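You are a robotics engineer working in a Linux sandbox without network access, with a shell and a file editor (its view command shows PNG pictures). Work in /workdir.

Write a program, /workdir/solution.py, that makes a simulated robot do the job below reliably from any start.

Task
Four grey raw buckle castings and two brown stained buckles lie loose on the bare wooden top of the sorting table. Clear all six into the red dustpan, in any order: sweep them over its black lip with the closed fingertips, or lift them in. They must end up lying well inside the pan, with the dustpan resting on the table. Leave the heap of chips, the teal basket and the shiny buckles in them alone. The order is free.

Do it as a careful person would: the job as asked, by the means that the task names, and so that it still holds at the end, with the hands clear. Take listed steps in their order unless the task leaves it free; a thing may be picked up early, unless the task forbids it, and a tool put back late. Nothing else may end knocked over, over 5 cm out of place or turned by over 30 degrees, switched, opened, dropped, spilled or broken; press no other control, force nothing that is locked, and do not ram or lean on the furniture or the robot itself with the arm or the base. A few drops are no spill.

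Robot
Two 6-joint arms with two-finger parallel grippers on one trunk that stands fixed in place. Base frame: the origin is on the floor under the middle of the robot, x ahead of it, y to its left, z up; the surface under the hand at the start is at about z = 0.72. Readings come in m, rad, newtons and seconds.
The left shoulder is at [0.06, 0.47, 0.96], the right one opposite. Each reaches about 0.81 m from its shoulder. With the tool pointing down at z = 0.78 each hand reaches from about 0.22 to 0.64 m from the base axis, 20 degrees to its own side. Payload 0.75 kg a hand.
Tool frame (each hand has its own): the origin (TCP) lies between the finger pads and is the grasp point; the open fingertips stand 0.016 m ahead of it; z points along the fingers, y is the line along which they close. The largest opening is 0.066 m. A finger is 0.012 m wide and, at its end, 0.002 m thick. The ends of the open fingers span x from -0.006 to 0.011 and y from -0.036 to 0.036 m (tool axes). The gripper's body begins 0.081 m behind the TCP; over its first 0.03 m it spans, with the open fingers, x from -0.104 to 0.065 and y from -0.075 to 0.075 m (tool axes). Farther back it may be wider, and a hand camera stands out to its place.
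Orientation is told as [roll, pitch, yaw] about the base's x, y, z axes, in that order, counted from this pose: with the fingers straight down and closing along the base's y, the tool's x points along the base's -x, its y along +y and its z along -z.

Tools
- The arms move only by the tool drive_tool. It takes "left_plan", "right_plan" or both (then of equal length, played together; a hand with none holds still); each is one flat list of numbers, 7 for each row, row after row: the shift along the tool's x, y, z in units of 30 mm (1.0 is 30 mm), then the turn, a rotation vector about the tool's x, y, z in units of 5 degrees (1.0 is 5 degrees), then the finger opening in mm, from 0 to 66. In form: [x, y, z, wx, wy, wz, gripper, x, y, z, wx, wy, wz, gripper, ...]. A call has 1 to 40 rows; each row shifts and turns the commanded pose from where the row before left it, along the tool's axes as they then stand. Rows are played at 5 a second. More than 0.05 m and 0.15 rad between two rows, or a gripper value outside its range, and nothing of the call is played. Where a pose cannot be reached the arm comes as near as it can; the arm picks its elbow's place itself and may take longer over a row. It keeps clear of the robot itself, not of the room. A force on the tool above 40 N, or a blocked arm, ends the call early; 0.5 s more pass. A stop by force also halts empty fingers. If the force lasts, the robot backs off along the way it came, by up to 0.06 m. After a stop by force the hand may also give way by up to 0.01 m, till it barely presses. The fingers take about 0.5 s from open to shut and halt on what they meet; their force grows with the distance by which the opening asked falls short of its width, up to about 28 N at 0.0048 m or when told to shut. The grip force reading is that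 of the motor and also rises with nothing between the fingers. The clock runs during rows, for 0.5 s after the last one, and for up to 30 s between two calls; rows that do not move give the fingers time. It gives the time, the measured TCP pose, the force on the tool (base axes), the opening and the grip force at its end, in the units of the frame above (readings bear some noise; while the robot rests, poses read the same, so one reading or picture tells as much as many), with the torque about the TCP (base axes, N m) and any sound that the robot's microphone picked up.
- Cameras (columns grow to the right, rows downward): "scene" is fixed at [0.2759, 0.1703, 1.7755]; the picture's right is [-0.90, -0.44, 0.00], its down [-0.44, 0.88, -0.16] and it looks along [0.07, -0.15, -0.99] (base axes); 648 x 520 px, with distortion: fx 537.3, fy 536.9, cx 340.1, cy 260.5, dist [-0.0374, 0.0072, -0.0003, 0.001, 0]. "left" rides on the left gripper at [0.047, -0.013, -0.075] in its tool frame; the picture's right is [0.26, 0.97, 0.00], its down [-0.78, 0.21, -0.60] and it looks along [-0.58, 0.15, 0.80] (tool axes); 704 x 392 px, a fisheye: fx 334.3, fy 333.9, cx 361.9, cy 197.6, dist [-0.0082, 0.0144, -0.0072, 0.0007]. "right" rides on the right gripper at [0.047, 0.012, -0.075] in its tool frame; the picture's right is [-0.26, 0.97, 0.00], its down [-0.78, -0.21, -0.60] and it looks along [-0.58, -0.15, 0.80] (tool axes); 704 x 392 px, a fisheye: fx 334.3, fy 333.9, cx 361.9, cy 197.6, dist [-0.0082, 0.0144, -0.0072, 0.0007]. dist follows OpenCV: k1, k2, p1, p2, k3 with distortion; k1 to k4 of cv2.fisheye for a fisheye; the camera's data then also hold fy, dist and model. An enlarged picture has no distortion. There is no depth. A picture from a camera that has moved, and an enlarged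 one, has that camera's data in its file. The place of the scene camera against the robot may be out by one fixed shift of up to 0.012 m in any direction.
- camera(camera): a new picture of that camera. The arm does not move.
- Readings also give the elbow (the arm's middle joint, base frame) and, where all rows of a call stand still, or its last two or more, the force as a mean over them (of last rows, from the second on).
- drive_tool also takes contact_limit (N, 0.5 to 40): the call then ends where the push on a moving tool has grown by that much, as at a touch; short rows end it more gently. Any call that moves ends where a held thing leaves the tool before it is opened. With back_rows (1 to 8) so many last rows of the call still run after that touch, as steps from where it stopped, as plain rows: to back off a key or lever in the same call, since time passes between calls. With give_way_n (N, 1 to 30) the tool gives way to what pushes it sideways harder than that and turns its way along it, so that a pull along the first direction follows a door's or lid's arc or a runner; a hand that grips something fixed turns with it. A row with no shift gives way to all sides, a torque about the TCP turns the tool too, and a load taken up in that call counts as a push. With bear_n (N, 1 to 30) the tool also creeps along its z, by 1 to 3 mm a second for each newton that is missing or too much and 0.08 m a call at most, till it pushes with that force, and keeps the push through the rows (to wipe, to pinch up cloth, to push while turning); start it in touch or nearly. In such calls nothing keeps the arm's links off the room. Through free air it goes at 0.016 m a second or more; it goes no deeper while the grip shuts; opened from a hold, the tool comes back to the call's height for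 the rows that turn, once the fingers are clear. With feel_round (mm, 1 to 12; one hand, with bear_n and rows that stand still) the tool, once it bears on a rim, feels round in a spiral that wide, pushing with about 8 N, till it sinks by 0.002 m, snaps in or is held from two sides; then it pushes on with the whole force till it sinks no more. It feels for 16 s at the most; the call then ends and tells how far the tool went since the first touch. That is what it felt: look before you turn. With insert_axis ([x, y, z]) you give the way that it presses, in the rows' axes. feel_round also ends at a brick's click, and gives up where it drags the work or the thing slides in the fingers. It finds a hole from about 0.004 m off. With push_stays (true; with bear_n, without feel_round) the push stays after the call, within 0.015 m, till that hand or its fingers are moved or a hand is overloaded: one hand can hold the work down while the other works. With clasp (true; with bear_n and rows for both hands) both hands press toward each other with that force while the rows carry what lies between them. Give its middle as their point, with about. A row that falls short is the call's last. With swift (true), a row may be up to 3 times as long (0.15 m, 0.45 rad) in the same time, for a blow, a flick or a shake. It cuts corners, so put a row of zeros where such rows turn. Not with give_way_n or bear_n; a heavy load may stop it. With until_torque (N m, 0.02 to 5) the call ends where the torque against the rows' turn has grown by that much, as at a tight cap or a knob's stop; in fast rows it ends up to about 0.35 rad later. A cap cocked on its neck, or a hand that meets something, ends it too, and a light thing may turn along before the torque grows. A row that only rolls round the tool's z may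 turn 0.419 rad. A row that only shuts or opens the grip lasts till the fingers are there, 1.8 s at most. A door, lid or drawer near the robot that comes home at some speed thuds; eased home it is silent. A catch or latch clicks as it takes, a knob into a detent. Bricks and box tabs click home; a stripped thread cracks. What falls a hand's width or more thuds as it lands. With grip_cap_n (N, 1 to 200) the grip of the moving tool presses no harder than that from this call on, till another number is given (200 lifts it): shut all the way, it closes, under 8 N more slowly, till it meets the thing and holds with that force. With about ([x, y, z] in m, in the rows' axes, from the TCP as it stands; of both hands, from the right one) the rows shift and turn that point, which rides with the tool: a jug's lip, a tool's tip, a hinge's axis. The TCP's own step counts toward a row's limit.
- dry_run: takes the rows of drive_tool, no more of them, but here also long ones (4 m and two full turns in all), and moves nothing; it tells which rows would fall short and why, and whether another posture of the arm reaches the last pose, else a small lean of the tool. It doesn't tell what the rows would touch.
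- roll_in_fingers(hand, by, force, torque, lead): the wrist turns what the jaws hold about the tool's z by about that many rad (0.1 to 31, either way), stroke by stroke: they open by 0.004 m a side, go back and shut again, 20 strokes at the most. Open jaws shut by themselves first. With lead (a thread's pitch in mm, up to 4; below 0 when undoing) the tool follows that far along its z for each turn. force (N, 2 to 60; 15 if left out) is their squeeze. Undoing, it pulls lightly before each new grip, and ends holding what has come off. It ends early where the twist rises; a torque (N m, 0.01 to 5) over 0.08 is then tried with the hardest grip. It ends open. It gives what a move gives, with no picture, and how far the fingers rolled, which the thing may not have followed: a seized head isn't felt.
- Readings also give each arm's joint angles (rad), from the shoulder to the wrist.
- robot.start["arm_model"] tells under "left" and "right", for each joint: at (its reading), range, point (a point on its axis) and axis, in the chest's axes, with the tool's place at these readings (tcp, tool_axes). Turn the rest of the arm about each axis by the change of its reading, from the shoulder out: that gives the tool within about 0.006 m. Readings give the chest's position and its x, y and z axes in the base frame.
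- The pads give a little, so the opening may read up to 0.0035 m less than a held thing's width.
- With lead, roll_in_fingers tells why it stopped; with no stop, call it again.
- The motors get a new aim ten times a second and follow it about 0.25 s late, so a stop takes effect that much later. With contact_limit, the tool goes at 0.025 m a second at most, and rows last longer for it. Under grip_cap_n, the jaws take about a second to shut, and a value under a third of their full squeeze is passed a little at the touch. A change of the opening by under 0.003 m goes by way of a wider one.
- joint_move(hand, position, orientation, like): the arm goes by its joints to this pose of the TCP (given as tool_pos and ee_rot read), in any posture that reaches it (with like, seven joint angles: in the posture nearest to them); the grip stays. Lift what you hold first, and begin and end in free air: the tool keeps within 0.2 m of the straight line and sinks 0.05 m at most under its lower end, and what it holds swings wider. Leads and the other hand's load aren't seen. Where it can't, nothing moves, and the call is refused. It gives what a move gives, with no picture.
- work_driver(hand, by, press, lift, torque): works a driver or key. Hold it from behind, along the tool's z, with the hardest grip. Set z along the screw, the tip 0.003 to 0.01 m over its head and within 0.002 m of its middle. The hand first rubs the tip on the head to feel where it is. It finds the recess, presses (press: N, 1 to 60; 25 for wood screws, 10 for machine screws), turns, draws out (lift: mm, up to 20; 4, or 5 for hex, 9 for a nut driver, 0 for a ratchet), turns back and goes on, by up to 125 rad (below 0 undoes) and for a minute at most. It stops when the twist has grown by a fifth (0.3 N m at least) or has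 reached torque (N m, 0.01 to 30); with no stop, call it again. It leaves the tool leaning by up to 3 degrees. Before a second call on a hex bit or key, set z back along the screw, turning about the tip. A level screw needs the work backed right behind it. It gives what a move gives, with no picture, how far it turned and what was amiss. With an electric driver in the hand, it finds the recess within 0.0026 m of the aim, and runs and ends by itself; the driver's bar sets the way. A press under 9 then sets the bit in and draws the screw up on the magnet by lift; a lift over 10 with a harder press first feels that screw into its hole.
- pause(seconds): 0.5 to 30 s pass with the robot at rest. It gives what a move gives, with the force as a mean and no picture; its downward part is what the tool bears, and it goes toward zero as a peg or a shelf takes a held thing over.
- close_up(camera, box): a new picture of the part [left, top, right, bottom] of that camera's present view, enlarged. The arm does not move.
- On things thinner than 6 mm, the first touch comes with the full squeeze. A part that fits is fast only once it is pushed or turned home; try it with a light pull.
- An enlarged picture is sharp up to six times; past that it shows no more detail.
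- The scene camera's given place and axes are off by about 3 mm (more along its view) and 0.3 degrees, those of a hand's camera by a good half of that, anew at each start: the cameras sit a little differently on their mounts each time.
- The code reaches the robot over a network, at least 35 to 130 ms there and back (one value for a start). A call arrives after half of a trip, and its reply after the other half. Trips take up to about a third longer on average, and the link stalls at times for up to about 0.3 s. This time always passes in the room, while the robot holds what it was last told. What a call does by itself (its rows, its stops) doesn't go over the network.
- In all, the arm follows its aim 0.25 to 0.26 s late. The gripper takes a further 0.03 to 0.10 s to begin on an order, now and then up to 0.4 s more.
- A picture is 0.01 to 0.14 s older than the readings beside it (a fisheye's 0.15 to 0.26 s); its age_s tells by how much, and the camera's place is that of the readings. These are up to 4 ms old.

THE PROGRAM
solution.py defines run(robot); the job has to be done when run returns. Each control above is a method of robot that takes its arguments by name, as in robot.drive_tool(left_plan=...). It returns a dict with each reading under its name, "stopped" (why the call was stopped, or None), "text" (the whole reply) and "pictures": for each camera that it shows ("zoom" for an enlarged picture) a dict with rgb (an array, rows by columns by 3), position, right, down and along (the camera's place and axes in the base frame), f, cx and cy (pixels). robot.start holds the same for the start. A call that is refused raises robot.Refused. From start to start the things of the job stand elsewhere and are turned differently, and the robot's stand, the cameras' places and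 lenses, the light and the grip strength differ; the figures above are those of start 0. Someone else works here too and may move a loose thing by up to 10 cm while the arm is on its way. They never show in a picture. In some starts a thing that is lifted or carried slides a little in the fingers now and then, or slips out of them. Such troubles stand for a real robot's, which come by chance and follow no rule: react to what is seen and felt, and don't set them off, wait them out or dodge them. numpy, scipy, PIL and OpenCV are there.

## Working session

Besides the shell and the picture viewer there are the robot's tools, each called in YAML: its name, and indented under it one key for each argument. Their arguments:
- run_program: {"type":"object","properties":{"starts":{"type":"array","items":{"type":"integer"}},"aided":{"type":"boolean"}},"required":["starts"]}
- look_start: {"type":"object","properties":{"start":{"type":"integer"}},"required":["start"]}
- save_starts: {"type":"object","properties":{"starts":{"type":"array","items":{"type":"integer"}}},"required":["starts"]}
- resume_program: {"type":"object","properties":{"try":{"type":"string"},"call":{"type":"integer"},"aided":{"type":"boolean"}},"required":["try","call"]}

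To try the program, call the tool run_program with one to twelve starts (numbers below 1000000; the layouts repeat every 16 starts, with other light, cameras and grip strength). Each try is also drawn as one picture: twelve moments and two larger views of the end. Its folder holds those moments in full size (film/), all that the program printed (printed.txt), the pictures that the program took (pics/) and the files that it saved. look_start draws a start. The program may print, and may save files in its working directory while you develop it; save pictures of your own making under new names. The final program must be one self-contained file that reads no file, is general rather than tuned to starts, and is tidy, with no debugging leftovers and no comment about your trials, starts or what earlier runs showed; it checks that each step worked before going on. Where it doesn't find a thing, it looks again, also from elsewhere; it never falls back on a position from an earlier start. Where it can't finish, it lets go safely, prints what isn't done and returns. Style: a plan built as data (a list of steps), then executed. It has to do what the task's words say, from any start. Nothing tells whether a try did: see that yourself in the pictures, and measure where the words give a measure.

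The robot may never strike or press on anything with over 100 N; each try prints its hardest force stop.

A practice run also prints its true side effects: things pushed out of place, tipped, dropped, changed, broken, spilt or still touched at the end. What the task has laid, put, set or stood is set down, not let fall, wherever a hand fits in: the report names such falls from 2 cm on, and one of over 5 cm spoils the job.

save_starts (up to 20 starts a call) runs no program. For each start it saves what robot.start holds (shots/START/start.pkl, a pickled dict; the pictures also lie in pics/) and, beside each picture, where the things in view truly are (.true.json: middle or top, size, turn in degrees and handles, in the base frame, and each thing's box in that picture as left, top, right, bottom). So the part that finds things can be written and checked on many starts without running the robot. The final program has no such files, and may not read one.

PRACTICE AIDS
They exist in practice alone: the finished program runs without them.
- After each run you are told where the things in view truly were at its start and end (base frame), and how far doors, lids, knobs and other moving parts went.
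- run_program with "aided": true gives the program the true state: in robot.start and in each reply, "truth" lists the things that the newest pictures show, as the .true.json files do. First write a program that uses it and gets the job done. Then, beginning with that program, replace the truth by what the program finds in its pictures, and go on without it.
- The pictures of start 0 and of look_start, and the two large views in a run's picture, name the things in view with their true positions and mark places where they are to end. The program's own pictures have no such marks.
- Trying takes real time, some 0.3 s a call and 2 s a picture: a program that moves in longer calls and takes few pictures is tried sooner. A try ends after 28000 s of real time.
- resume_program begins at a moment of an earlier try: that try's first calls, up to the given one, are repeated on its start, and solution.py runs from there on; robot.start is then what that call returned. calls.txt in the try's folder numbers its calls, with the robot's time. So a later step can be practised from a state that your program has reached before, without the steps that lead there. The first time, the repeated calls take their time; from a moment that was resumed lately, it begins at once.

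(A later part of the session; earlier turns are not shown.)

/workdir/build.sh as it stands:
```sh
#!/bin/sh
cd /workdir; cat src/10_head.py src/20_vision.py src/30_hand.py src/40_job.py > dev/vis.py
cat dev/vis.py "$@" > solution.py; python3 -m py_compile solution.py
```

```bash
cd /workdir && ./build.sh && wc -l solution.py && python3 -m py_compile solution.py && cat solution.py
```

```text
1229 solution.py
"""Clear four raw castings and two stained buckles from the table into the dustpan.

The scene camera finds the pieces and the pan. From that a plan is built, a list of steps that
lifts one piece after the other in. Each step checks its result; when one fails, the hand lets go
safely, the table is surveyed again and a new plan is built for what is left. If the pan blocks
or hides a piece, it is drawn aside, and drawn back at the end.
"""
from dataclasses import dataclass, field, replace

import cv2
import numpy as np
from scipy.ndimage import map_coordinates
from scipy.optimize import least_squares, minimize
from scipy.spatial.transform import Rotation

# The room (base frame, m).
TABLE_Z = 0.72
WORK_AREA = np.array([[0.20, -0.46], [0.80, 0.56]])
NEAREST_SAFE_X = 0.30                   # nearer to the robot, the table's edge is close
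PIECE_COUNT = 6

# A piece in its own frame: x across, y along it. Half sizes take in a casting's fins and sprue.
THICKNESS = 0.004
PIECE_HALF_WIDTH = 0.016
PIECE_HALF_LENGTH = 0.0255

# The pan in its own frame: x from the back wall to the lip, y across.
PAN_HALF_WIDTH = 0.121
PAN_FLOOR_END = 0.170
PAN_LIP_END = 0.215
PAN_FLOOR_HEIGHT = 0.004
PAN_WALL_HEIGHT = 0.052
HANDLE_LENGTH = 0.128
HANDLE_HALF_WIDTH = 0.012
HANDLE_HEIGHT = 0.064
PAN_MIDDLE = np.array([(PAN_LIP_END - HANDLE_LENGTH) / 2, 0.0])

# The hand.
FINGERS_DOWN = np.diag([-1.0, 1.0, -1.0])
TIP = np.array([0.002, 0.0, 0.016])     # middle of the fingertips, tool frame
ARM_LINK = 0.303                        # upper arm and forearm alike
WRIST_TO_TIP = 0.216
WRIST_REACH = 0.575                     # short of a straight elbow, where force readings run wild
LEAST_WRIST_BEND = 0.4                  # short of a straight wrist, where the forearm must flip
FULL_OPENING = 0.066
GRIP_FORCE = 9

# Heights of the fingertips over the table.
LOW_HEIGHT = 0.016
VIEWING_HEIGHT = 0.08
TRAVEL_HEIGHT = 0.11
PARKING_HEIGHT = 0.28


class StepFailed(Exception):
    """A step did not have the result that the next one needs."""


# ---------------------------------------------------------------------------------- geometry

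def turn(angle):
    c, s = np.cos(angle), np.sin(angle)
    return np.array([[c, -s], [s, c]])


def wrap(angle):
    return (angle + np.pi) % (2 * np.pi) - np.pi


def rotation(vector):
    return Rotation.from_rotvec(vector).as_matrix()


def rotation_vector(matrix):
    return Rotation.from_matrix(matrix).as_rotvec()


def above(xy, height):
    """The point or points at a height over the table."""
    xy = np.asarray(xy, float)
    return np.concatenate([xy, np.broadcast_to(TABLE_Z + height, xy.shape[:-1])[..., None]], -1)


def grid(xs, ys):
    return np.stack(np.meshgrid(xs, ys), -1)


@dataclass(eq=False)
class Placed:
    """Something that lies flat on the table."""
    xy: np.ndarray
    yaw: float

    def to_base(self, local):
        return self.xy + np.asarray(local) @ turn(self.yaw).T

    def to_local(self, xy):
        return (np.asarray(xy) - self.xy) @ turn(self.yaw)


# ------------------------------------------------------------------------------------ pictures

class View:
    """A picture with its lens and the place of its camera."""

    def __init__(self, picture):
        self.picture = picture
        self.position = np.array(picture["position"], float)
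        axes = np.array([picture["right"], picture["down"], picture["along"]]).T
        self.axes = Rotation.from_matrix(axes).as_matrix()

    def pixels(self, points):
        lens = self.picture
        x, y, z = np.moveaxis((points - self.position) @ self.axes, -1, 0)
        if lens.get("model") == "fisheye":
            radius = np.hypot(x, y) + 1e-12
            angle = np.arctan2(radius, z)
            scale = angle * np.polyval([*lens["dist"][3::-1], 1], angle ** 2) / radius
            u, v = x * scale, y * scale
        else:
            u, v = x / np.maximum(z, 1e-3), y / np.maximum(z, 1e-3)
            if lens.get("model") == "radial":
                k1, k2, p1, p2, k3 = lens["dist"]
                r2 = u * u + v * v
                scale = np.polyval([k3, k2, k1, 1], r2)
                u, v = (u * scale + 2 * p1 * u * v + p2 * (r2 + 2 * u * u),
                        v * scale + 2 * p2 * u * v + p1 * (r2 + 2 * v * v))
        return np.stack([lens["f"] * u + lens["cx"], lens.get("fy", lens["f"]) * v + lens["cy"]], -1)

    def from_above(self, area, cell, height=THICKNESS):
        """The area of the table as seen from straight above."""
        places = grid(np.arange(area[0][0], area[1][0], cell), np.arange(area[0][1], area[1][1], cell))
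        uv = self.pixels(above(places, height)).astype(np.float32)
        rgb = self.picture["rgb"]
        seen = ((uv > 0.5) & (uv < np.array(rgb.shape[1::-1]) - 1.5)).all(-1)
        return TopView(cv2.remap(rgb, uv, None, cv2.INTER_LINEAR).astype(np.float32), seen,
                       np.array(area[0], float), cell)


class HandView(View):
    """A hand camera's picture, whose place is set right for the hand's skew against its readings."""

    def __init__(self, picture, tcp, skew):
        super().__init__(picture)
        self.tcp, self.read_position, self.read_axes = tcp, self.position, self.axes
        self.correct(skew)

    def correct(self, skew, shift=0.0):
        self.position = self.tcp + shift + skew @ (self.read_position - self.tcp)
        self.axes = skew @ self.read_axes

    def rays_to(self, places):
        return (above(places, 0) - self.position) @ self.axes

    def places_of(self, rays):
        rays = rays @ self.axes.T
        return self.position[:2] + rays[:, :2] * (TABLE_Z - self.position[2]) / rays[:, 2:]


@dataclass
class TopView:
    """A map of the table: columns run along the base's x, rows along its y."""
    rgb: np.ndarray
    seen: np.ndarray
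    origin: np.ndarray
    cell: float

    def place(self, column, row):
        return self.origin + self.cell * np.array([column, row])

    def sample(self, layer, places):
        column, row = np.moveaxis((places - self.origin) / self.cell, -1, 0)
        return map_coordinates(layer, [row, column], order=1)

    def blur(self, layer, sigma):
        return cv2.GaussianBlur(layer.astype(np.float32), (0, 0), sigma / self.cell)

    def red(self):
        r, g, b = np.moveaxis(self.rgb, -1, 0)
        return self.seen & (r > 1.35 * np.maximum(g, b) + 8) & (g < 1.25 * b + 5)

    def teal(self):
        r, g, b = np.moveaxis(self.rgb, -1, 0)
        return self.seen & (np.minimum(g, b) > 1.35 * r + 12)

    def table_level(self):
        return np.percentile(self.rgb.mean(-1)[self.seen], 75) if self.seen.any() else 255.0

    def correlate(self, layer, offsets, weights):
        """For each cell, the weighted sum of the layer at these offsets from it."""
        cells = np.round(offsets / self.cell).astype(int)
        half = np.abs(cells).max()
        kernel = np.zeros((2 * half + 1, 2 * half + 1), np.float32)
        np.add.at(kernel, (cells[:, 1] + half, cells[:, 0] + half), weights)
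        return cv2.filter2D(layer, -1, kernel, borderType=cv2.BORDER_CONSTANT)


def around(xy, radius):
    return np.array([np.asarray(xy) - radius, np.asarray(xy) + radius])


def climb(score, start, steps):
    """The peak of a score next to the start."""
    simplex = np.vstack([np.zeros(len(steps)), np.eye(len(steps))])
    best = minimize(lambda x: -score(start + x * steps), simplex[0], method="Nelder-Mead",
                    options={"initial_simplex": simplex, "xatol": 0.05, "fatol": 1e-3})
    return start + best.x * steps, -best.fun


# -------------------------------------------------------------------------- finding the pieces

def rounded_outline(half_width, y_low, y_high, radius_low, radius_high):
    """Evenly spaced points on a rectangle with round corners, as rows of x, y, normal angle."""
    path = []
    for quarter, (side, y, radius) in enumerate([
            (1, y_high - radius_high, radius_high), (-1, y_high - radius_high, radius_high),
            (-1, y_low + radius_low, radius_low), (1, y_low + radius_low, radius_low)]):
        for angle in np.linspace(quarter, quarter + 1, 7) * np.pi / 2:
            path.append([side * (half_width - radius) + radius * np.cos(angle),
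                         y + radius * np.sin(angle), angle])
    path = np.array(path + [path[0][:2] + [2 * np.pi]])
    length = np.r_[0, np.cumsum(np.linalg.norm(np.diff(path[:, :2], axis=0), axis=1))]
    stations = np.arange(0, length[-1], 0.001)
    return np.column_stack([np.interp(stations, length, column) for column in path.T])


BUCKLE_EDGES = np.vstack([rounded_outline(0.0140, -0.0165, 0.0165, 0.0055, 0.0100),
                          rounded_outline(0.0100, -0.0136, -0.0062, 0.0020, 0.0020),
                          rounded_outline(0.0100, -0.0032, 0.0002, 0.0016, 0.0016),
                          rounded_outline(0.0095, 0.0032, 0.0066, 0.0016, 0.0016)])


class EdgeMap:
    """The direction of the edges in a top view, whichever of their sides is the brighter."""

    def __init__(self, top):
        self.top = top
        smooth = top.blur(np.log(top.rgb + 30), 0.0005)
        gx = cv2.Sobel(smooth, -1, 1, 0) / (8000 * top.cell)
        gy = cv2.Sobel(smooth, -1, 0, 1) / (8000 * top.cell)
        cos2, sin2 = (gx * gx - gy * gy).mean(-1), (2 * gx * gy).mean(-1)
        seen = cv2.erode(top.seen.astype(np.uint8), np.ones((7, 7), np.uint8))
        weight = seen / (np.hypot(cos2, sin2) + 0.03 ** 2)
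        self.cos2, self.sin2 = cos2 * weight, sin2 * weight

    def fit(self, pose):
        """How well a buckle at the pose (x, y, yaw) fits the edges: 1 at best, 0 by chance."""
        places = pose[:2] + BUCKLE_EDGES[:, :2] @ turn(pose[2]).T
        doubled = 2 * (BUCKLE_EDGES[:, 2] + pose[2])
        return np.mean(self.top.sample(self.cos2, places) * np.cos(doubled)
                       + self.top.sample(self.sin2, places) * np.sin(doubled))

    def best_fits(self):
        """For each cell, the best fit over all yaws, and that yaw."""
        best = np.full(self.cos2.shape, -1, np.float32)
        best_yaw = np.zeros_like(best)
        for yaw in np.radians(np.arange(0, 360, 10)):
            offsets, doubled = BUCKLE_EDGES[:, :2] @ turn(yaw).T, 2 * (BUCKLE_EDGES[:, 2] + yaw)
            fit = (self.top.correlate(self.cos2, offsets, np.cos(doubled))
                   + self.top.correlate(self.sin2, offsets, np.sin(doubled))) / len(offsets)
            best_yaw[fit > best] = yaw
            np.maximum(best, fit, out=best)
        return best, best_yaw


def among_the_stock(top, xy):
    """Whether a place lies in the teal basket or on the heap of red and teal chips."""
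    angles = np.radians(np.arange(0, 360, 5))
    ring = xy + np.array([radius * np.c_[np.cos(angles), np.sin(angles)]
                          for radius in np.arange(0.020, 0.042, 0.003)])
    seen, teal, red = (top.sample(layer.astype(np.float32), ring).sum()
                       for layer in (top.seen, top.teal(), top.red()))
    return teal > 0.3 * seen or min(teal, red) > 0.03 * seen


def find_pieces(top, least_score=0.5):
    """The loose buckles in a top view, known by their outline and three slots; best first."""
    edges = EdgeMap(top)
    fits, yaws = edges.best_fits()
    steps = np.array([0.001, 0.001, 0.06])
    found = []
    while fits.max() > 0.85 * least_score:
        row, column = np.unravel_index(fits.argmax(), fits.shape)
        xy, yaw = top.place(column, row), yaws[row, column]
        cv2.circle(fits, (int(column), int(row)), int(0.024 / top.cell), -1.0, -1)
        if among_the_stock(top, xy):
            continue
        pose, score = max((climb(edges.fit, np.r_[xy, yaw + flip], steps) for flip in (0, np.pi)),
                          key=lambda peak: peak[1])
        if score > least_score:
            found.append((score, Placed(pose[:2], wrap(pose[2]))))
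    return [piece for _, piece in sorted(found, key=lambda entry: -entry[0])]


# ----------------------------------------------------------------------------- finding the pan

def pan_pattern(spacing):
    """Points on and about the pan, with the weights that red and black have there."""
    points = grid(np.arange(-0.13, PAN_LIP_END + 0.025, spacing),
                  np.arange(-0.145, 0.1451, spacing)).reshape(-1, 2)
    x, y = points[:, 0], np.abs(points[:, 1])
    within = y < PAN_HALF_WIDTH
    floor = within & (x > 0) & (x < PAN_FLOOR_END)
    lip = within & (x >= PAN_FLOOR_END) & (x < PAN_LIP_END)
    rim = (x > -0.025) & (y > 2 * HANDLE_HALF_WIDTH) & ~floor
    handle = (x < 0) & (y < HANDLE_HALF_WIDTH)
    red = (floor | handle) / floor.sum() - 0.5 * rim / rim.sum()
    about_lip = (x > PAN_FLOOR_END - 0.025) & ~lip
    black = lip / lip.sum() - 0.7 * about_lip / about_lip.sum()
    return points, red, black


def find_pan(view, last_seen=None):
    """The dustpan, known by its red floor and black lip, or None.

    With an arm hiding a part of it, it is taken to lie where it was unless that fits clearly worse.
    """
    def layers(top):
        black = top.seen & (top.rgb.max(-1) < 0.55 * top.table_level()) & ~top.red()
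        return top.blur(top.red(), top.cell), top.blur(black, top.cell)

    top = view.from_above(WORK_AREA + [[-0.05], [0.05]], 0.005)
    red, black = layers(top)
    points, red_weights, black_weights = pan_pattern(0.005)
    guesses = []
    for yaw in np.radians(np.arange(0, 360, 6)):
        offsets = points @ turn(yaw).T
        fits = (top.correlate(red, offsets, red_weights)
                + 0.5 * top.correlate(black, offsets, black_weights))
        row, column = np.unravel_index(fits.argmax(), fits.shape)
        guesses.append((fits.max(), *top.place(column, row), yaw))
    guess = np.array(max(guesses)[1:])

    top = view.from_above(around(guess[:2], 0.32), 0.002)
    red, black = layers(top)
    points, red_weights, black_weights = pan_pattern(0.0037)

    def fit(pose):
        places = Placed(pose[:2], pose[2]).to_base(points)
        return (top.sample(red, places) @ red_weights + top.sample(black, places) @ black_weights) / 2

    pose, score = climb(fit, guess, np.array([0.004, 0.004, 0.03]))
    found = Placed(pose[:2], wrap(pose[2]))
    if last_seen is None:
        return found if score > 0.55 else None
    return found if score > max(0.3, fit(np.r_[last_seen.xy, last_seen.yaw]) + 0.04) else last_seen


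# ----------------------------------------------------------- measuring the hand's true attitude

def wood_grain(top):
    """The fine pattern of the bare table, and where the table is bare."""
    grey = top.rgb.mean(-1)
    bare = (top.seen & (grey > 0.5 * top.table_level()) & ~top.teal()
            & (top.rgb.min(-1) > 0.55 * top.rgb.max(-1)))
    bare = cv2.erode(bare.astype(np.uint8), np.ones((7, 7), np.uint8))
    fine, coarse = (top.blur(np.log(grey + 10) * bare, sigma) / (top.blur(bare, sigma) + 1e-4)
                    for sigma in (0.0006, 0.004))
< truncated lines 361-918 >
...self, piece, view, within):
        """The piece as a hand's picture shows it."""
        pieces = find_pieces(view.from_above(around(piece.xy, within + 0.03), 0.0005))
        distances = [np.linalg.norm(other.xy - piece.xy) for other in pieces]
        if min(distances, default=np.inf) > within:
            raise StepFailed("the piece is no longer where it was seen")
        return pieces[np.argmin(distances)]

    def follow_piece(self, errand, seen):
        pose, spin = errand.grasp.pose, wrap(2 * (seen.yaw - errand.piece.yaw)) / 2
        errand.grasp.pose = replace(pose, xy=seen.xy, heading=pose.heading + spin)
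        errand.piece.xy, errand.piece.yaw = seen.xy, seen.yaw

    # ---- planning

    def nearest_hand(self, xy):
        return min(self.hands, key=lambda hand: hand.distance_to(xy))

    def failures_at(self, piece):
        return [errand for errand in self.failed if np.linalg.norm(errand.piece.xy - piece.xy) < 0.015]

    def best_grasp(self, hand, piece, pan=None, placed=None):
        """The best grasp on a piece, or what it would be with the pan or the piece placed otherwise."""
        pan, placed = pan or self.pan, placed or piece
        others = [other for other in self.pieces if other is not piece]
        failed = [errand for errand in self.failures_at(placed) if errand.hand is hand]
        return choose_grasp(hand, placed, pan, others, [errand.grasp.pose.heading for errand in failed])

    def best_errand(self, piece):
        options = [Errand(hand, piece, self.best_grasp(hand, piece)) for hand in self.hands]
        return min((errand for errand in options if errand.grasp), default=None,
                   key=lambda errand: errand.grasp.cost + errand.hand.distance_to(piece.xy))

    def better_place(self, errand):
        """Where to slide a piece that only a leaning hand can take, or None."""
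        piece, pose = errand.piece, errand.grasp.pose
        if pose.lean <= FIRM_LEAN:
            return None
        best_cost, best_place = errand.grasp.cost, None
        for distance in np.arange(0.04, 0.13, 0.02):
            for direction in pose.heading + np.radians([180, 150, 210]):
                moved = Placed(piece.xy + turn(direction) @ [distance, 0], piece.yaw)
                way = np.linspace(piece.xy, moved.xy, 8)[1:]
                if moved.xy[0] < NEAREST_SAFE_X or any(on_pan(self.pan, xy, margin=0.02) for xy in way):
                    continue
                grasp = self.best_grasp(errand.hand, piece, placed=moved)
                if grasp and grasp.cost + distance < best_cost:
                    best_cost, best_place = grasp.cost + distance, moved.xy
        return best_place

    def shift_for_room(self, errand):
        """How to draw the pan away from a piece that it leaves no good grasp on, or None."""
        piece, best_cost, best_shift = errand.piece, errand.grasp.cost - WORTH_DRAWING, None
        if best_cost < 0 or on_pan(self.pan, piece.xy) or len(self.draws) >= MAX_DRAWS:
            return None
        ways = self.first_place + PAN_LEEWAY - self.pan_place
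        for shift in np.vstack([ways / 2, ways]):
            passing = np.linspace(piece.xy, piece.xy - shift, 5)[1:]
            if any(on_pan(self.pan, xy, margin=0.01) for xy in passing):
                continue
            grasp = self.best_grasp(errand.hand, piece, pan=Placed(self.pan.xy + shift, self.pan.yaw))
            if grasp and grasp.cost + np.linalg.norm(shift) < best_cost:
                best_cost, best_shift = grasp.cost + np.linalg.norm(shift), shift
        return best_shift

    def plan(self):
        """The steps for what the last survey left to do; none when nothing more can be done."""
        if self.pan is None:
            return []
        return self.plan_clearing() or self.plan_uncovering() or self.plan_restoring()

    def plan_search(self):
        """Steps to look with the hands' cameras, first where the pan hides the table from above."""
        poses = [Pose(self.pan.to_base(local), self.pan.yaw) for local in PAN_LOOKOUTS if self.pan]
        poses += [Pose(np.array(xy)) for xy in TABLE_LOOKOUTS]
        tasks = []
        for pose in poses:
            hand = self.nearest_hand(pose.xy)
            pose.heading = hand.unwound(pose.xy, pose.heading)
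            if not hand.reaches(pose):
                pose = hand.upright_at(pose.xy)
            tasks.append((hand, [Step("look_out", (hand, pose))]))
        return with_parking(tasks)

    def plan_clearing(self):
        """Steps for the loose pieces, the nearest to the pan first and troublesome ones last.

        A far piece is only slid nearer, and a cramped one waits till no other is left and the pan
        has been drawn aside: a later plan lifts those in.
        """
        errands = [errand for errand in map(self.best_errand, self.loose)
                   if errand and len(self.failures_at(errand.piece)) < MAX_FAILURES]
        errands.sort(key=lambda errand: (len(self.failures_at(errand.piece)),
                                         np.linalg.norm(errand.piece.xy - self.pan.xy)))
        shifts = [self.shift_for_room(errand) for errand in errands]
        ready = [errand for errand, shift in zip(errands, shifts) if shift is None]
        if errands and not ready:
            return self.plan_drawing(shifts[0])
        return with_parking([(errand.hand, self.plan_errand(errand)) for errand in ready])

    def plan_errand(self, errand):
        place = self.better_place(errand)
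        steps = [Step(action, (errand,)) for action in ("approach", "straddle", "pinch")]
        if place is None:
            steps += [Step("carry", (errand,)), Step("set_down", (errand,))]
        else:
            steps.append(Step("slide", (errand, place - errand.piece.xy)))
        return steps + [Step("release", (errand,))]

    def plan_uncovering(self):
        """Steps to draw the pan off a piece that no camera has found."""
        if self.all_found or self.draws:
            return []
        way_back = self.first_place - self.pan_place
        return self.plan_drawing(way_back if np.linalg.norm(way_back) > 0.04 else way_back + 0.05)

    def plan_restoring(self):
        """Steps to draw the pan back by as much as the hands have drawn it aside."""
        if not 0 < len(self.draws) < MAX_DRAWS + 2:
            return []
        way_back = -sum(self.draws)
        return self.plan_drawing(way_back) if np.linalg.norm(way_back) > 0.012 else []

    def plan_drawing(self, shift):
        spot = choose_pressing_spot(self.pan, self.pieces)
        hand = self.nearest_hand(spot + shift / 2)
        return [Step("draw_pan", (hand, spot, shift)), Step("park", (hand,))]

    def plan_recovery(self, failed_step):
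        """Steps that leave both hands empty and out of the way."""
        subject = failed_step.arguments[0]
        letting_go = ("put_back", "release") if isinstance(subject, Errand) else ()
        return ([Step(action, (subject,)) for action in letting_go]
                + [Step("park", (hand,)) for hand in self.hands])

    def execute(self, plan):
        """Run the steps in turn, up to the first that fails."""
        for step in plan:
            if not self.attempt(step):
                self.failed += [subject for subject in step.arguments if isinstance(subject, Errand)]
                for remedy in self.plan_recovery(step):
                    if not self.attempt(remedy):
                        self.attempt(remedy)
                return

    def attempt(self, step):
        try:
            getattr(self, step.action)(*step.arguments)
        except (StepFailed, self.robot.Refused) as failure:
            print(f"{step.action}: {failure}")
            return False
        return True

    # ---- the steps

    def park(self, hand):
        if np.linalg.norm(hand.tip - above(PARKING[hand.side], PARKING_HEIGHT)) < 0.06:
            return
        hand.rise_to(TRAVEL_HEIGHT)
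        hand.opening_asked = FULL_OPENING
        hand.move(Pose(PARKING[hand.side]), PARKING_HEIGHT)
        hand.settle(PARKING[hand.side], PARKING_HEIGHT)

    def approach(self, errand):
        """Look at the piece from two places: that tells where it lies and how the hand truly stands."""
        hand, piece = errand.hand, errand.piece
        errand.grasp.pose = replace(errand.grasp.pose, xy=piece.xy)
        pose = errand.grasp.pose.viewpoint
        inward = np.sign(pose.sideways @ (hand.shoulder[:2] - pose.xy)) or 1
        hand.opening_asked = FULL_OPENING
        hand.hover(pose.shifted(0.035 * inward * pose.sideways), VIEWING_HEIGHT + 0.005)
        first = hand.look()
        hand.move(pose, VIEWING_HEIGHT, speed=0.07, rest_rows=1)
        second = hand.look()
        skew = measure_skew(first, second, around(pose.xy + 0.06 * pose.forward, 0.15), hand.skew)
        if skew is not None:
            hand.skew = skew
        second.correct(hand.skew)
        seen = self.find_again(piece, second, within=0.035)
        self.correct_scene(seen.xy - piece.xy)
        self.follow_piece(errand, seen)
        self.watch_pan()
        grasp = errand.grasp
        if clearance(grasp.pose, grasp.opening, pan_obstacles(self.pan)) < grasp.gap - 0.006:
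            raise StepFailed("the pan is in the way")

    def straddle(self, errand):
        """Put the open fingertips on the table on either side of the piece."""
        hand, grasp = errand.hand, errand.grasp
        hand.opening_asked = grasp.opening
        hand.move(grasp.pose.backed_off(0.04), 0.04, speed=0.08)
        for _ in range(3):
            hand.sink_toward(grasp.pose.backed_off(0.016), 0.026, rest_rows=1)
            self.follow_piece(errand, self.find_again(errand.piece, hand.look(), within=0.015))
            hand.sink_toward(grasp.pose, 0.016)
            hand.sink_toward(grasp.pose, 0.009)
            hand.touch_down()
            hand.ease_off()
            self.follow_piece(errand, self.find_again(errand.piece, hand.look(), within=0.015))
            along, across = (errand.piece.xy - hand.tip[:2]) @ turn(grasp.pose.heading)
            if abs(along) < 0.005 and abs(across) < 0.007:
                return
            hand.rise_to(0.04)
        raise StepFailed("the fingers did not come down beside the piece")

    def pinch(self, errand):
        """Shut the fingers; if one sticks on the table, take more of the push away."""
        hand, widest = errand.hand, errand.grasp.span + 0.002
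        errand.ground, errand.low_at = min(hand.height, 0.003), hand.tip[:2]
        self.watch_pan()
        hand.set_opening(0.0)
        if hand.opening > widest:
            hand.move_up(0.004)
            hand.wait_for_fingers()
        errand.width = hand.opening
        if not 0.024 < errand.width < widest:
            raise StepFailed("the fingers did not close on the piece's sides")

    def check_hold(self, errand):
        if not errand.hand.holds_something or errand.has_turned:
            raise StepFailed("the piece has slipped in the fingers")

    def slide(self, errand, shift):
        """Draw the pinched piece over the table, which keeps it from turning in the fingers."""
        hand = errand.hand
        hand.move_up(errand.ground + hand.RISING_LAG - hand.aim_height)
        hand.move_by(np.r_[shift, 0], speed=0.08)
        errand.low_at = hand.tip[:2]
        self.check_hold(errand)
        self.lower(errand, errand.ground + 0.003)

    def carry(self, errand):
        """Carry the piece over a free spot in the pan, no higher than the way needs."""
        hand = errand.hand
        goal = hand.upright_at(choose_spot(self.pan, self.taken, hand.tip[:2], hand))
        for xy, height in choose_route(self.pan, hand.tip[:2], goal.xy):
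            if hand.height < 0.04:
                errand.low_at = hand.tip[:2]
            hand.rise_to(height)
            self.check_hold(errand)
            pose = replace(hand.upright_at(xy), heading=goal.heading)
            hand.move(pose, height + hand.RISING_LAG, speed=0.12)
            self.check_pan()
        errand.low_at = goal.xy
        self.check_hold(errand)
        self.loose.remove(errand.piece)
        self.taken.append(self.pan.to_local(goal.xy))

    def set_down(self, errand):
        """Lower the piece to the pan's floor, without the push that would drag the pan along."""
        overhang = PIECE_HALF_WIDTH * np.sin(abs(errand.hand.pose.lean))
        self.lower(errand, errand.ground + PAN_FLOOR_HEIGHT + overhang)

    def lower(self, errand, ground):
        hand = errand.hand
        hanging = 2 * PIECE_HALF_LENGTH if errand.has_turned else 0.014
        if hand.height > ground + hanging:
            hand.sink_toward(hand.pose, ground + hanging)
        if hand.feel_down(lowest=ground + 0.004):
            hand.ease_off()

    def release(self, errand):
        """Open a little and rise; a piece that stands on its edge is tipped over first."""
        hand = errand.hand
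        if hand.holds_something:
            on_edge = hand.opening < 0.012
            hand.set_opening(hand.opening + 0.010)
            if on_edge:
                inward = hand.pose.sideways @ (self.pan.to_base([PAN_FLOOR_END / 2, 0]) - hand.tip[:2])
                hand.move_by(np.r_[np.copysign(0.02, inward) * hand.pose.sideways, 0], speed=0.04)
        hand.rise_to(TRAVEL_HEIGHT)

    def put_back(self, errand):
        """Set a piece that is still in the fingers down where the hand was last low."""
        hand = errand.hand
        hand.wait_for_fingers()
        if not hand.holds_something:
            return
        if hand.height > 0.04:
            hand.move_by(np.r_[errand.low_at - hand.tip[:2], 0])
        self.lower(errand, errand.ground)

    def draw_pan(self, hand, spot, shift):
        """Draw the pan along with the closed fingertips pressed on a spot of its floor."""
        lean = max(hand.upright_at(xy).lean for xy in (spot, spot + 1.2 * shift))
        pose = replace(hand.upright_at(spot), lean=lean)
        hand.opening_asked = 0.0
        hand.hover(pose, VIEWING_HEIGHT)
        self.check_pan()
        self.drawn_from = self.pan_place
        hand.sink_toward(pose, 0.018)
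        hand.touch_down()
        goal = hand.tip[:2] + shift
        hand.move_by(np.r_[shift, 0], speed=0.04)
        hand.move_by(np.r_[np.clip(goal - hand.tip[:2], -0.01, 0.01) / 2, 0], speed=0.04)


def run(robot):
    job = Job(robot, [Hand(robot, side) for side in ("left", "right")])
    job.execute([Step("park", (hand,)) for hand in job.hands])
    job.survey()
    for _ in range(MAX_PLANS):
        plan = job.plan()
        if not plan:
            break
        job.execute(plan)
        job.survey()
    if job.pan is None:
        print("Not done: the dustpan was not found.")
    elif len(job.taken) < PIECE_COUNT:
        print(f"Not done: {len(job.taken)} of {PIECE_COUNT} pieces are seen well inside the pan, "
              f"{len(job.loose)} outside it.")
    else:
        print("Done: all six pieces lie well inside the dustpan.")
```

run_program:
  starts: [100,101,102,103,104,105,106,107,108,109,110,111]
  aided: false

```text
start 100: the program ran to its end; ended at 335 s after 351 calls; force stops 0; side effects: none; picture: runs/017_start100/film.png
truly, at the start (base frame, m): raw buckle casting middle [0.379, 0.226, 0.722], turned -109.0 degrees; dustpan middle [0.38, -0.058, 0.752], turned 90.0 degrees; raw buckle casting middle [0.328, 0.371, 0.722], turned -75.0 degrees; raw buckle casting middle [0.605, 0.156, 0.722], turned -71.0 degrees; raw buckle casting middle [0.469, 0.302, 0.722], turned -102.0 degrees; stained buckle middle [0.44, -0.21, 0.722], turned 90.0 degrees; stained buckle middle [0.32, -0.21, 0.722], turned 90.0 degrees
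truly, at the end (base frame, m): raw buckle casting middle [0.387, -0.027, 0.726], turned -152.0 degrees; dustpan middle [0.435, -0.089, 0.752], turned 85.0 degrees; raw buckle casting middle [0.5, -0.038, 0.726], turned -143.0 degrees; raw buckle casting middle [0.434, -0.087, 0.726], turned -150.0 degrees; raw buckle casting middle [0.444, -0.03, 0.726], turned -147.0 degrees; stained buckle middle [0.493, -0.084, 0.725], turned 130.0 degrees; stained buckle middle [0.379, -0.075, 0.725], turned 134.0 degrees
approach: the pan is in the way
Done: all six pieces lie well inside the dustpan.

start 101: the program ran to its end; ended at 240 s after 243 calls; force stops 0; side effects: none; picture: runs/017_start101/film.png
truly, at the start (base frame, m): raw buckle casting middle [0.481, 0.316, 0.722], turned -71.0 degrees; dustpan middle [0.38, -0.058, 0.752], turned 90.0 degrees; raw buckle casting middle [0.344, 0.247, 0.722], turned -39.0 degrees; raw buckle casting middle [0.613, 0.224, 0.722], turned 31.0 degrees; raw buckle casting middle [0.459, 0.17, 0.722], turned 172.0 degrees; stained buckle middle [0.44, -0.21, 0.722], turned 90.0 degrees; stained buckle middle [0.32, -0.21, 0.722], turned 90.0 degrees; buckle middle [0.694, 0.501, 0.744], turned -135.0 degrees; buckle middle [0.74, 0.447, 0.745], turned 27.0 degrees
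truly, at the end (base frame, m): raw buckle casting middle [0.441, 0.006, 0.726], turned -142.0 degrees; dustpan middle [0.38, -0.058, 0.752], turned 90.0 degrees; raw buckle casting middle [0.383, 0.012, 0.726], turned 33.0 degrees; raw buckle casting middle [0.437, -0.045, 0.726], turned 35.0 degrees; raw buckle casting middle [0.329, 0.007, 0.726], turned -151.0 degrees; stained buckle middle [0.382, -0.048, 0.725], turned 144.0 degrees; stained buckle middle [0.326, -0.046, 0.725], turned 148.0 degrees
Done: all six pieces lie well inside the dustpan.

start 102: the program ran to its end; ended at 199 s after 207 calls; force stops 0; side effects: none; picture: runs/017_start102/film.png
truly, at the start (base frame, m): raw buckle casting middle [0.429, 0.255, 0.722], turned -28.0 degrees; dustpan middle [0.38, -0.108, 0.752], turned 90.0 degrees; raw buckle casting middle [0.458, 0.121, 0.722], turned -108.0 degrees; raw buckle casting middle [0.499, 0.224, 0.722], turned -30.0 degrees; raw buckle casting middle [0.566, 0.179, 0.722], turned -89.0 degrees; stained buckle middle [0.44, -0.26, 0.722], turned 90.0 degrees; stained buckle middle [0.32, -0.26, 0.722], turned 90.0 degrees
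truly, at the end (base frame, m): raw buckle casting middle [0.435, -0.098, 0.726], turned 35.0 degrees; dustpan middle [0.378, -0.106, 0.752], turned 89.0 degrees; raw buckle casting middle [0.384, -0.048, 0.726], turned -150.0 degrees; raw buckle casting middle [0.325, -0.038, 0.726], turned 25.0 degrees; raw buckle casting middle [0.437, -0.044, 0.726], turned -145.0 degrees; stained buckle middle [0.373, -0.099, 0.725], turned 139.0 degrees; stained buckle middle [0.321, -0.094, 0.725], turned 144.0 degrees
set_down: stopped in row 1 (left hand): the held thing left the tool; the commanded pose is now the measured one
Done: all six pieces lie well inside the dustpan.

start 103: the program ran to its end; ended at 262 s after 243 calls; force stops 0; side effects: none; picture: runs/017_start103/film.png
truly, at the start (base frame, m): raw buckle casting middle [0.354, 0.333, 0.722], turned 117.0 degrees; dustpan middle [0.38, -0.008, 0.752], turned 90.0 degrees; raw buckle casting middle [0.468, 0.345, 0.722], turned 94.0 degrees; raw buckle casting middle [0.65, 0.24, 0.722], turned -162.0 degrees; raw buckle casting middle [0.585, 0.173, 0.722], turned -164.0 degrees; stained buckle middle [0.44, -0.16, 0.722], turned 90.0 degrees; stained buckle middle [0.32, -0.16, 0.722], turned 90.0 degrees
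truly, at the end (base frame, m): raw buckle casting middle [0.321, 0.06, 0.726], turned 31.0 degrees; dustpan middle [0.38, -0.008, 0.752], turned 90.0 degrees; raw buckle casting middle [0.374, 0.053, 0.726], turned 37.0 degrees; raw buckle casting middle [0.433, -0.012, 0.726], turned -140.0 degrees; raw buckle casting middle [0.431, 0.049, 0.726], turned -138.0 degrees; stained buckle middle [0.381, -0.003, 0.725], turned 145.0 degrees; stained buckle middle [0.321, -0.001, 0.725], turned 151.0 degrees
Done: all six pieces lie well inside the dustpan.

start 104: the program ran to its end; ended at 227 s after 234 calls; force stops 0; side effects: none; picture: runs/017_start104/film.png
truly, at the start (base frame, m): raw buckle casting middle [0.504, 0.265, 0.722], turned -40.0 degrees; dustpan middle [0.38, -0.058, 0.752], turned 90.0 degrees; raw buckle casting middle [0.357, 0.224, 0.722], turned -94.0 degrees; raw buckle casting middle [0.607, 0.238, 0.722], turned -17.0 degrees; raw buckle casting middle [0.444, 0.295, 0.722], turned 22.0 degrees; stained buckle middle [0.44, -0.21, 0.722], turned 90.0 degrees; stained buckle middle [0.32, -0.21, 0.722], turned 90.0 degrees
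truly, at the end (base frame, m): raw buckle casting middle [0.38, 0.002, 0.726], turned -146.0 degrees; dustpan middle [0.38, -0.058, 0.752], turned 90.0 degrees; raw buckle casting middle [0.324, 0.0, 0.726], turned -150.0 degrees; raw buckle casting middle [0.438, -0.057, 0.726], turned -53.0 degrees; raw buckle casting middle [0.436, 0.004, 0.726], turned 40.0 degrees; stained buckle middle [0.38, -0.055, 0.725], turned 144.0 degrees; stained buckle middle [0.325, -0.054, 0.725], turned 149.0 degrees
straddle: the arm fell short of the pose
Done: all six pieces lie well inside the dustpan.

start 105: the program ran to its end; ended at 237 s after 244 calls; force stops 0; side effects: none; picture: runs/017_start105/film.png
truly, at the start (base frame, m): raw buckle casting middle [0.495, 0.346, 0.722], turned 52.0 degrees; dustpan middle [0.38, -0.008, 0.752], turned 90.0 degrees; raw buckle casting middle [0.373, 0.392, 0.722], turned 148.0 degrees; raw buckle casting middle [0.435, 0.233, 0.722], turned -62.0 degrees; raw buckle casting middle [0.576, 0.135, 0.722], turned -83.0 degrees; stained buckle middle [0.44, -0.16, 0.722], turned 90.0 degrees; stained buckle middle [0.32, -0.16, 0.722], turned 90.0 degrees; sample tray middle [0.69, -0.2, 0.747], turned -180.0 degrees
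truly, at the end (base frame, m): raw buckle casting middle [0.381, 0.058, 0.726], turned 38.0 degrees; dustpan middle [0.38, -0.007, 0.752], turned 90.0 degrees; raw buckle casting middle [0.435, 0.05, 0.726], turned 42.0 degrees; raw buckle casting middle [0.327, 0.046, 0.726], turned -147.0 degrees; raw buckle casting middle [0.438, -0.013, 0.726], turned -142.0 degrees; stained buckle middle [0.382, -0.004, 0.725], turned 146.0 degrees; stained buckle middle [0.324, -0.001, 0.725], turned 151.0 degrees
Done: all six pieces lie well inside the dustpan.

start 106: the program ran to its end; ended at 270 s after 269 calls; force stops 0; side effects: none; picture: runs/017_start106/film.png
truly, at the start (base frame, m): raw buckle casting middle [0.426, 0.255, 0.722], turned -88.0 degrees; dustpan middle [0.38, -0.008, 0.752], turned 90.0 degrees; raw buckle casting middle [0.434, 0.394, 0.722], turned -1.0 degrees; raw buckle casting middle [0.601, 0.148, 0.722], turned 89.0 degrees; raw buckle casting middle [0.644, 0.31, 0.722], turned 129.0 degrees; stained buckle middle [0.44, -0.16, 0.722], turned 90.0 degrees; stained buckle middle [0.32, -0.16, 0.722], turned 90.0 degrees; sample tray middle [0.69, -0.2, 0.747], turned -180.0 degrees
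truly, at the end (base frame, m): raw buckle casting middle [0.328, 0.049, 0.726], turned -148.0 degrees; dustpan middle [0.38, -0.008, 0.752], turned 90.0 degrees; raw buckle casting middle [0.376, 0.061, 0.726], turned 36.0 degrees; raw buckle casting middle [0.435, 0.055, 0.726], turned 41.0 degrees; raw buckle casting middle [0.434, 0.001, 0.726], turned 37.0 degrees; stained buckle middle [0.378, 0.002, 0.725], turned 147.0 degrees; stained buckle middle [0.318, 0.005, 0.725], turned 153.0 degrees
Done: all six pieces lie well inside the dustpan.

start 107: the program ran to its end; ended at 273 s after 267 calls; force stops 0; side effects: none; picture: runs/017_start107/film.png
truly, at the start (base frame, m): raw buckle casting middle [0.433, 0.368, 0.722], turned 37.0 degrees; dustpan middle [0.38, -0.058, 0.752], turned 90.0 degrees; raw buckle casting middle [0.351, 0.179, 0.722], turned 52.0 degrees; raw buckle casting middle [0.495, 0.201, 0.722], turned -103.0 degrees; raw buckle casting middle [0.6, 0.132, 0.722], turned -163.0 degrees; stained buckle middle [0.44, -0.21, 0.722], turned 90.0 degrees; stained buckle middle [0.32, -0.21, 0.722], turned 90.0 degrees
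truly, at the end (base frame, m): raw buckle casting middle [0.438, -0.048, 0.726], turned 36.0 degrees; dustpan middle [0.38, -0.058, 0.752], turned 90.0 degrees; raw buckle casting middle [0.325, 0.006, 0.726], turned 29.0 degrees; raw buckle casting middle [0.385, -0.002, 0.726], turned -146.0 degrees; raw buckle casting middle [0.443, -0.002, 0.726], turned -141.0 degrees; stained buckle middle [0.384, -0.052, 0.725], turned 143.0 degrees; stained buckle middle [0.328, -0.049, 0.725], turned 148.0 degrees
carry: stopped in row 6 (left hand): the held thing left the tool; the commanded pose is now the measured one
Done: all six pieces lie well inside the dustpan.

start 108: the program ran to its end; ended at 197 s after 202 calls; force stops 0; side effects: none; picture: runs/017_start108/film.png
truly, at the start (base frame, m): raw buckle casting middle [0.401, 0.144, 0.722], turned 98.0 degrees; dustpan middle [0.38, -0.058, 0.752], turned 90.0 degrees; raw buckle casting middle [0.325, 0.299, 0.722], turned 86.0 degrees; raw buckle casting middle [0.533, 0.229, 0.722], turned 105.0 degrees; raw buckle casting middle [0.419, 0.306, 0.722], turned -96.0 degrees; stained buckle middle [0.44, -0.21, 0.722], turned 90.0 degrees; stained buckle middle [0.32, -0.21, 0.722], turned 90.0 degrees
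truly, at the end (base frame, m): raw buckle casting middle [0.318, 0.008, 0.726], turned 29.0 degrees; dustpan middle [0.379, -0.057, 0.752], turned 90.0 degrees; raw buckle casting middle [0.436, -0.002, 0.726], turned 39.0 degrees; raw buckle casting middle [0.378, 0.004, 0.726], turned 35.0 degrees; raw buckle casting middle [0.434, -0.062, 0.726], turned -145.0 degrees; stained buckle middle [0.378, -0.05, 0.725], turned 143.0 degrees; stained buckle middle [0.321, -0.048, 0.725], turned 148.0 degrees
Done: all six pieces lie well inside the dustpan.

start 109: the program ran to its end; ended at 533 s after 456 calls; force stops 0; side effects: none; picture: runs/017_start109/film.png
truly, at the start (base frame, m): raw buckle casting middle [0.377, 0.175, 0.722], turned -99.0 degrees; dustpan middle [0.38, -0.058, 0.752], turned 90.0 degrees; raw buckle casting middle [0.372, 0.348, 0.722], turned -43.0 degrees; raw buckle casting middle [0.569, 0.149, 0.722], turned -3.0 degrees; raw buckle casting middle [0.562, 0.077, 0.722], turned 29.0 degrees; stained buckle middle [0.44, -0.21, 0.722], turned 90.0 degrees; stained buckle middle [0.32, -0.21, 0.722], turned 90.0 degrees; sample tray middle [0.69, -0.25, 0.747], turned -180.0 degrees
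truly, at the end (base frame, m): raw buckle casting middle [0.332, -0.003, 0.726], turned -151.0 degrees; dustpan middle [0.387, -0.058, 0.752], turned 91.0 degrees; raw buckle casting middle [0.391, 0.0, 0.726], turned -146.0 degrees; raw buckle casting middle [0.444, 0.002, 0.73], turned 37.0 degrees; raw buckle casting middle [0.443, 0.003, 0.726], turned 39.0 degrees; stained buckle middle [0.39, -0.05, 0.725], turned 143.0 degrees; stained buckle middle [0.332, -0.052, 0.725], turned 149.0 degrees
carry: stopped in row 7 (left hand): the held thing left the tool; the commanded pose is now the measured one
carry: stopped in row 8 (left hand): the held thing left the tool; the commanded pose is now the measured one
Not done: 5 of 6 pieces are seen well inside the pan, 0 outside it.

start 110: the program ran to its end; ended at 272 s after 277 calls; force stops 0; side effects: none; picture: runs/017_start110/film.png
truly, at the start (base frame, m): raw buckle casting middle [0.493, 0.341, 0.722], turned -128.0 degrees; dustpan middle [0.38, -0.008, 0.752], turned 90.0 degrees; raw buckle casting middle [0.34, 0.365, 0.722], turned -37.0 degrees; raw buckle casting middle [0.599, 0.244, 0.722], turned 88.0 degrees; raw buckle casting middle [0.414, 0.222, 0.722], turned -110.0 degrees; stained buckle middle [0.44, -0.16, 0.722], turned 90.0 degrees; stained buckle middle [0.32, -0.16, 0.722], turned 90.0 degrees
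truly, at the end (base frame, m): raw buckle casting middle [0.442, 0.051, 0.726], turned -138.0 degrees; dustpan middle [0.38, -0.009, 0.752], turned 90.0 degrees; raw buckle casting middle [0.44, -0.005, 0.726], turned -141.0 degrees; raw buckle casting middle [0.372, 0.052, 0.726], turned 88.0 degrees; raw buckle casting middle [0.326, 0.049, 0.726], turned -148.0 degrees; stained buckle middle [0.381, 0.0, 0.725], turned 145.0 degrees; stained buckle middle [0.323, -0.002, 0.725], turned 149.0 degrees
carry: stopped in row 8 (left hand): the held thing left the tool; the commanded pose is now the measured one
carry: stopped in row 6 (left hand): the held thing left the tool; the commanded pose is now the measured one
Done: all six pieces lie well inside the dustpan.

start 111: the program ran to its end; ended at 198 s after 208 calls; force stops 0; side effects: none; picture: runs/017_start111/film.png
truly, at the start (base frame, m): raw buckle casting middle [0.495, 0.329, 0.722], turned 86.0 degrees; dustpan middle [0.38, -0.058, 0.752], turned 90.0 degrees; raw buckle casting middle [0.311, 0.256, 0.722], turned -107.0 degrees; raw buckle casting middle [0.548, 0.225, 0.722], turned -165.0 degrees; raw buckle casting middle [0.41, 0.182, 0.722], turned 32.0 degrees; stained buckle middle [0.44, -0.21, 0.722], turned 90.0 degrees; stained buckle middle [0.32, -0.21, 0.722], turned 90.0 degrees
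truly, at the end (base frame, m): raw buckle casting middle [0.432, -0.053, 0.726], turned 35.0 degrees; dustpan middle [0.38, -0.058, 0.752], turned 90.0 degrees; raw buckle casting middle [0.384, -0.003, 0.726], turned -145.0 degrees; raw buckle casting middle [0.437, 0.0, 0.726], turned -141.0 degrees; raw buckle casting middle [0.323, 0.005, 0.726], turned 29.0 degrees; stained buckle middle [0.381, -0.052, 0.725], turned 144.0 degrees; stained buckle middle [0.33, -0.048, 0.725], turned 148.0 degrees
Done: all six pieces lie well inside the dustpan.
```

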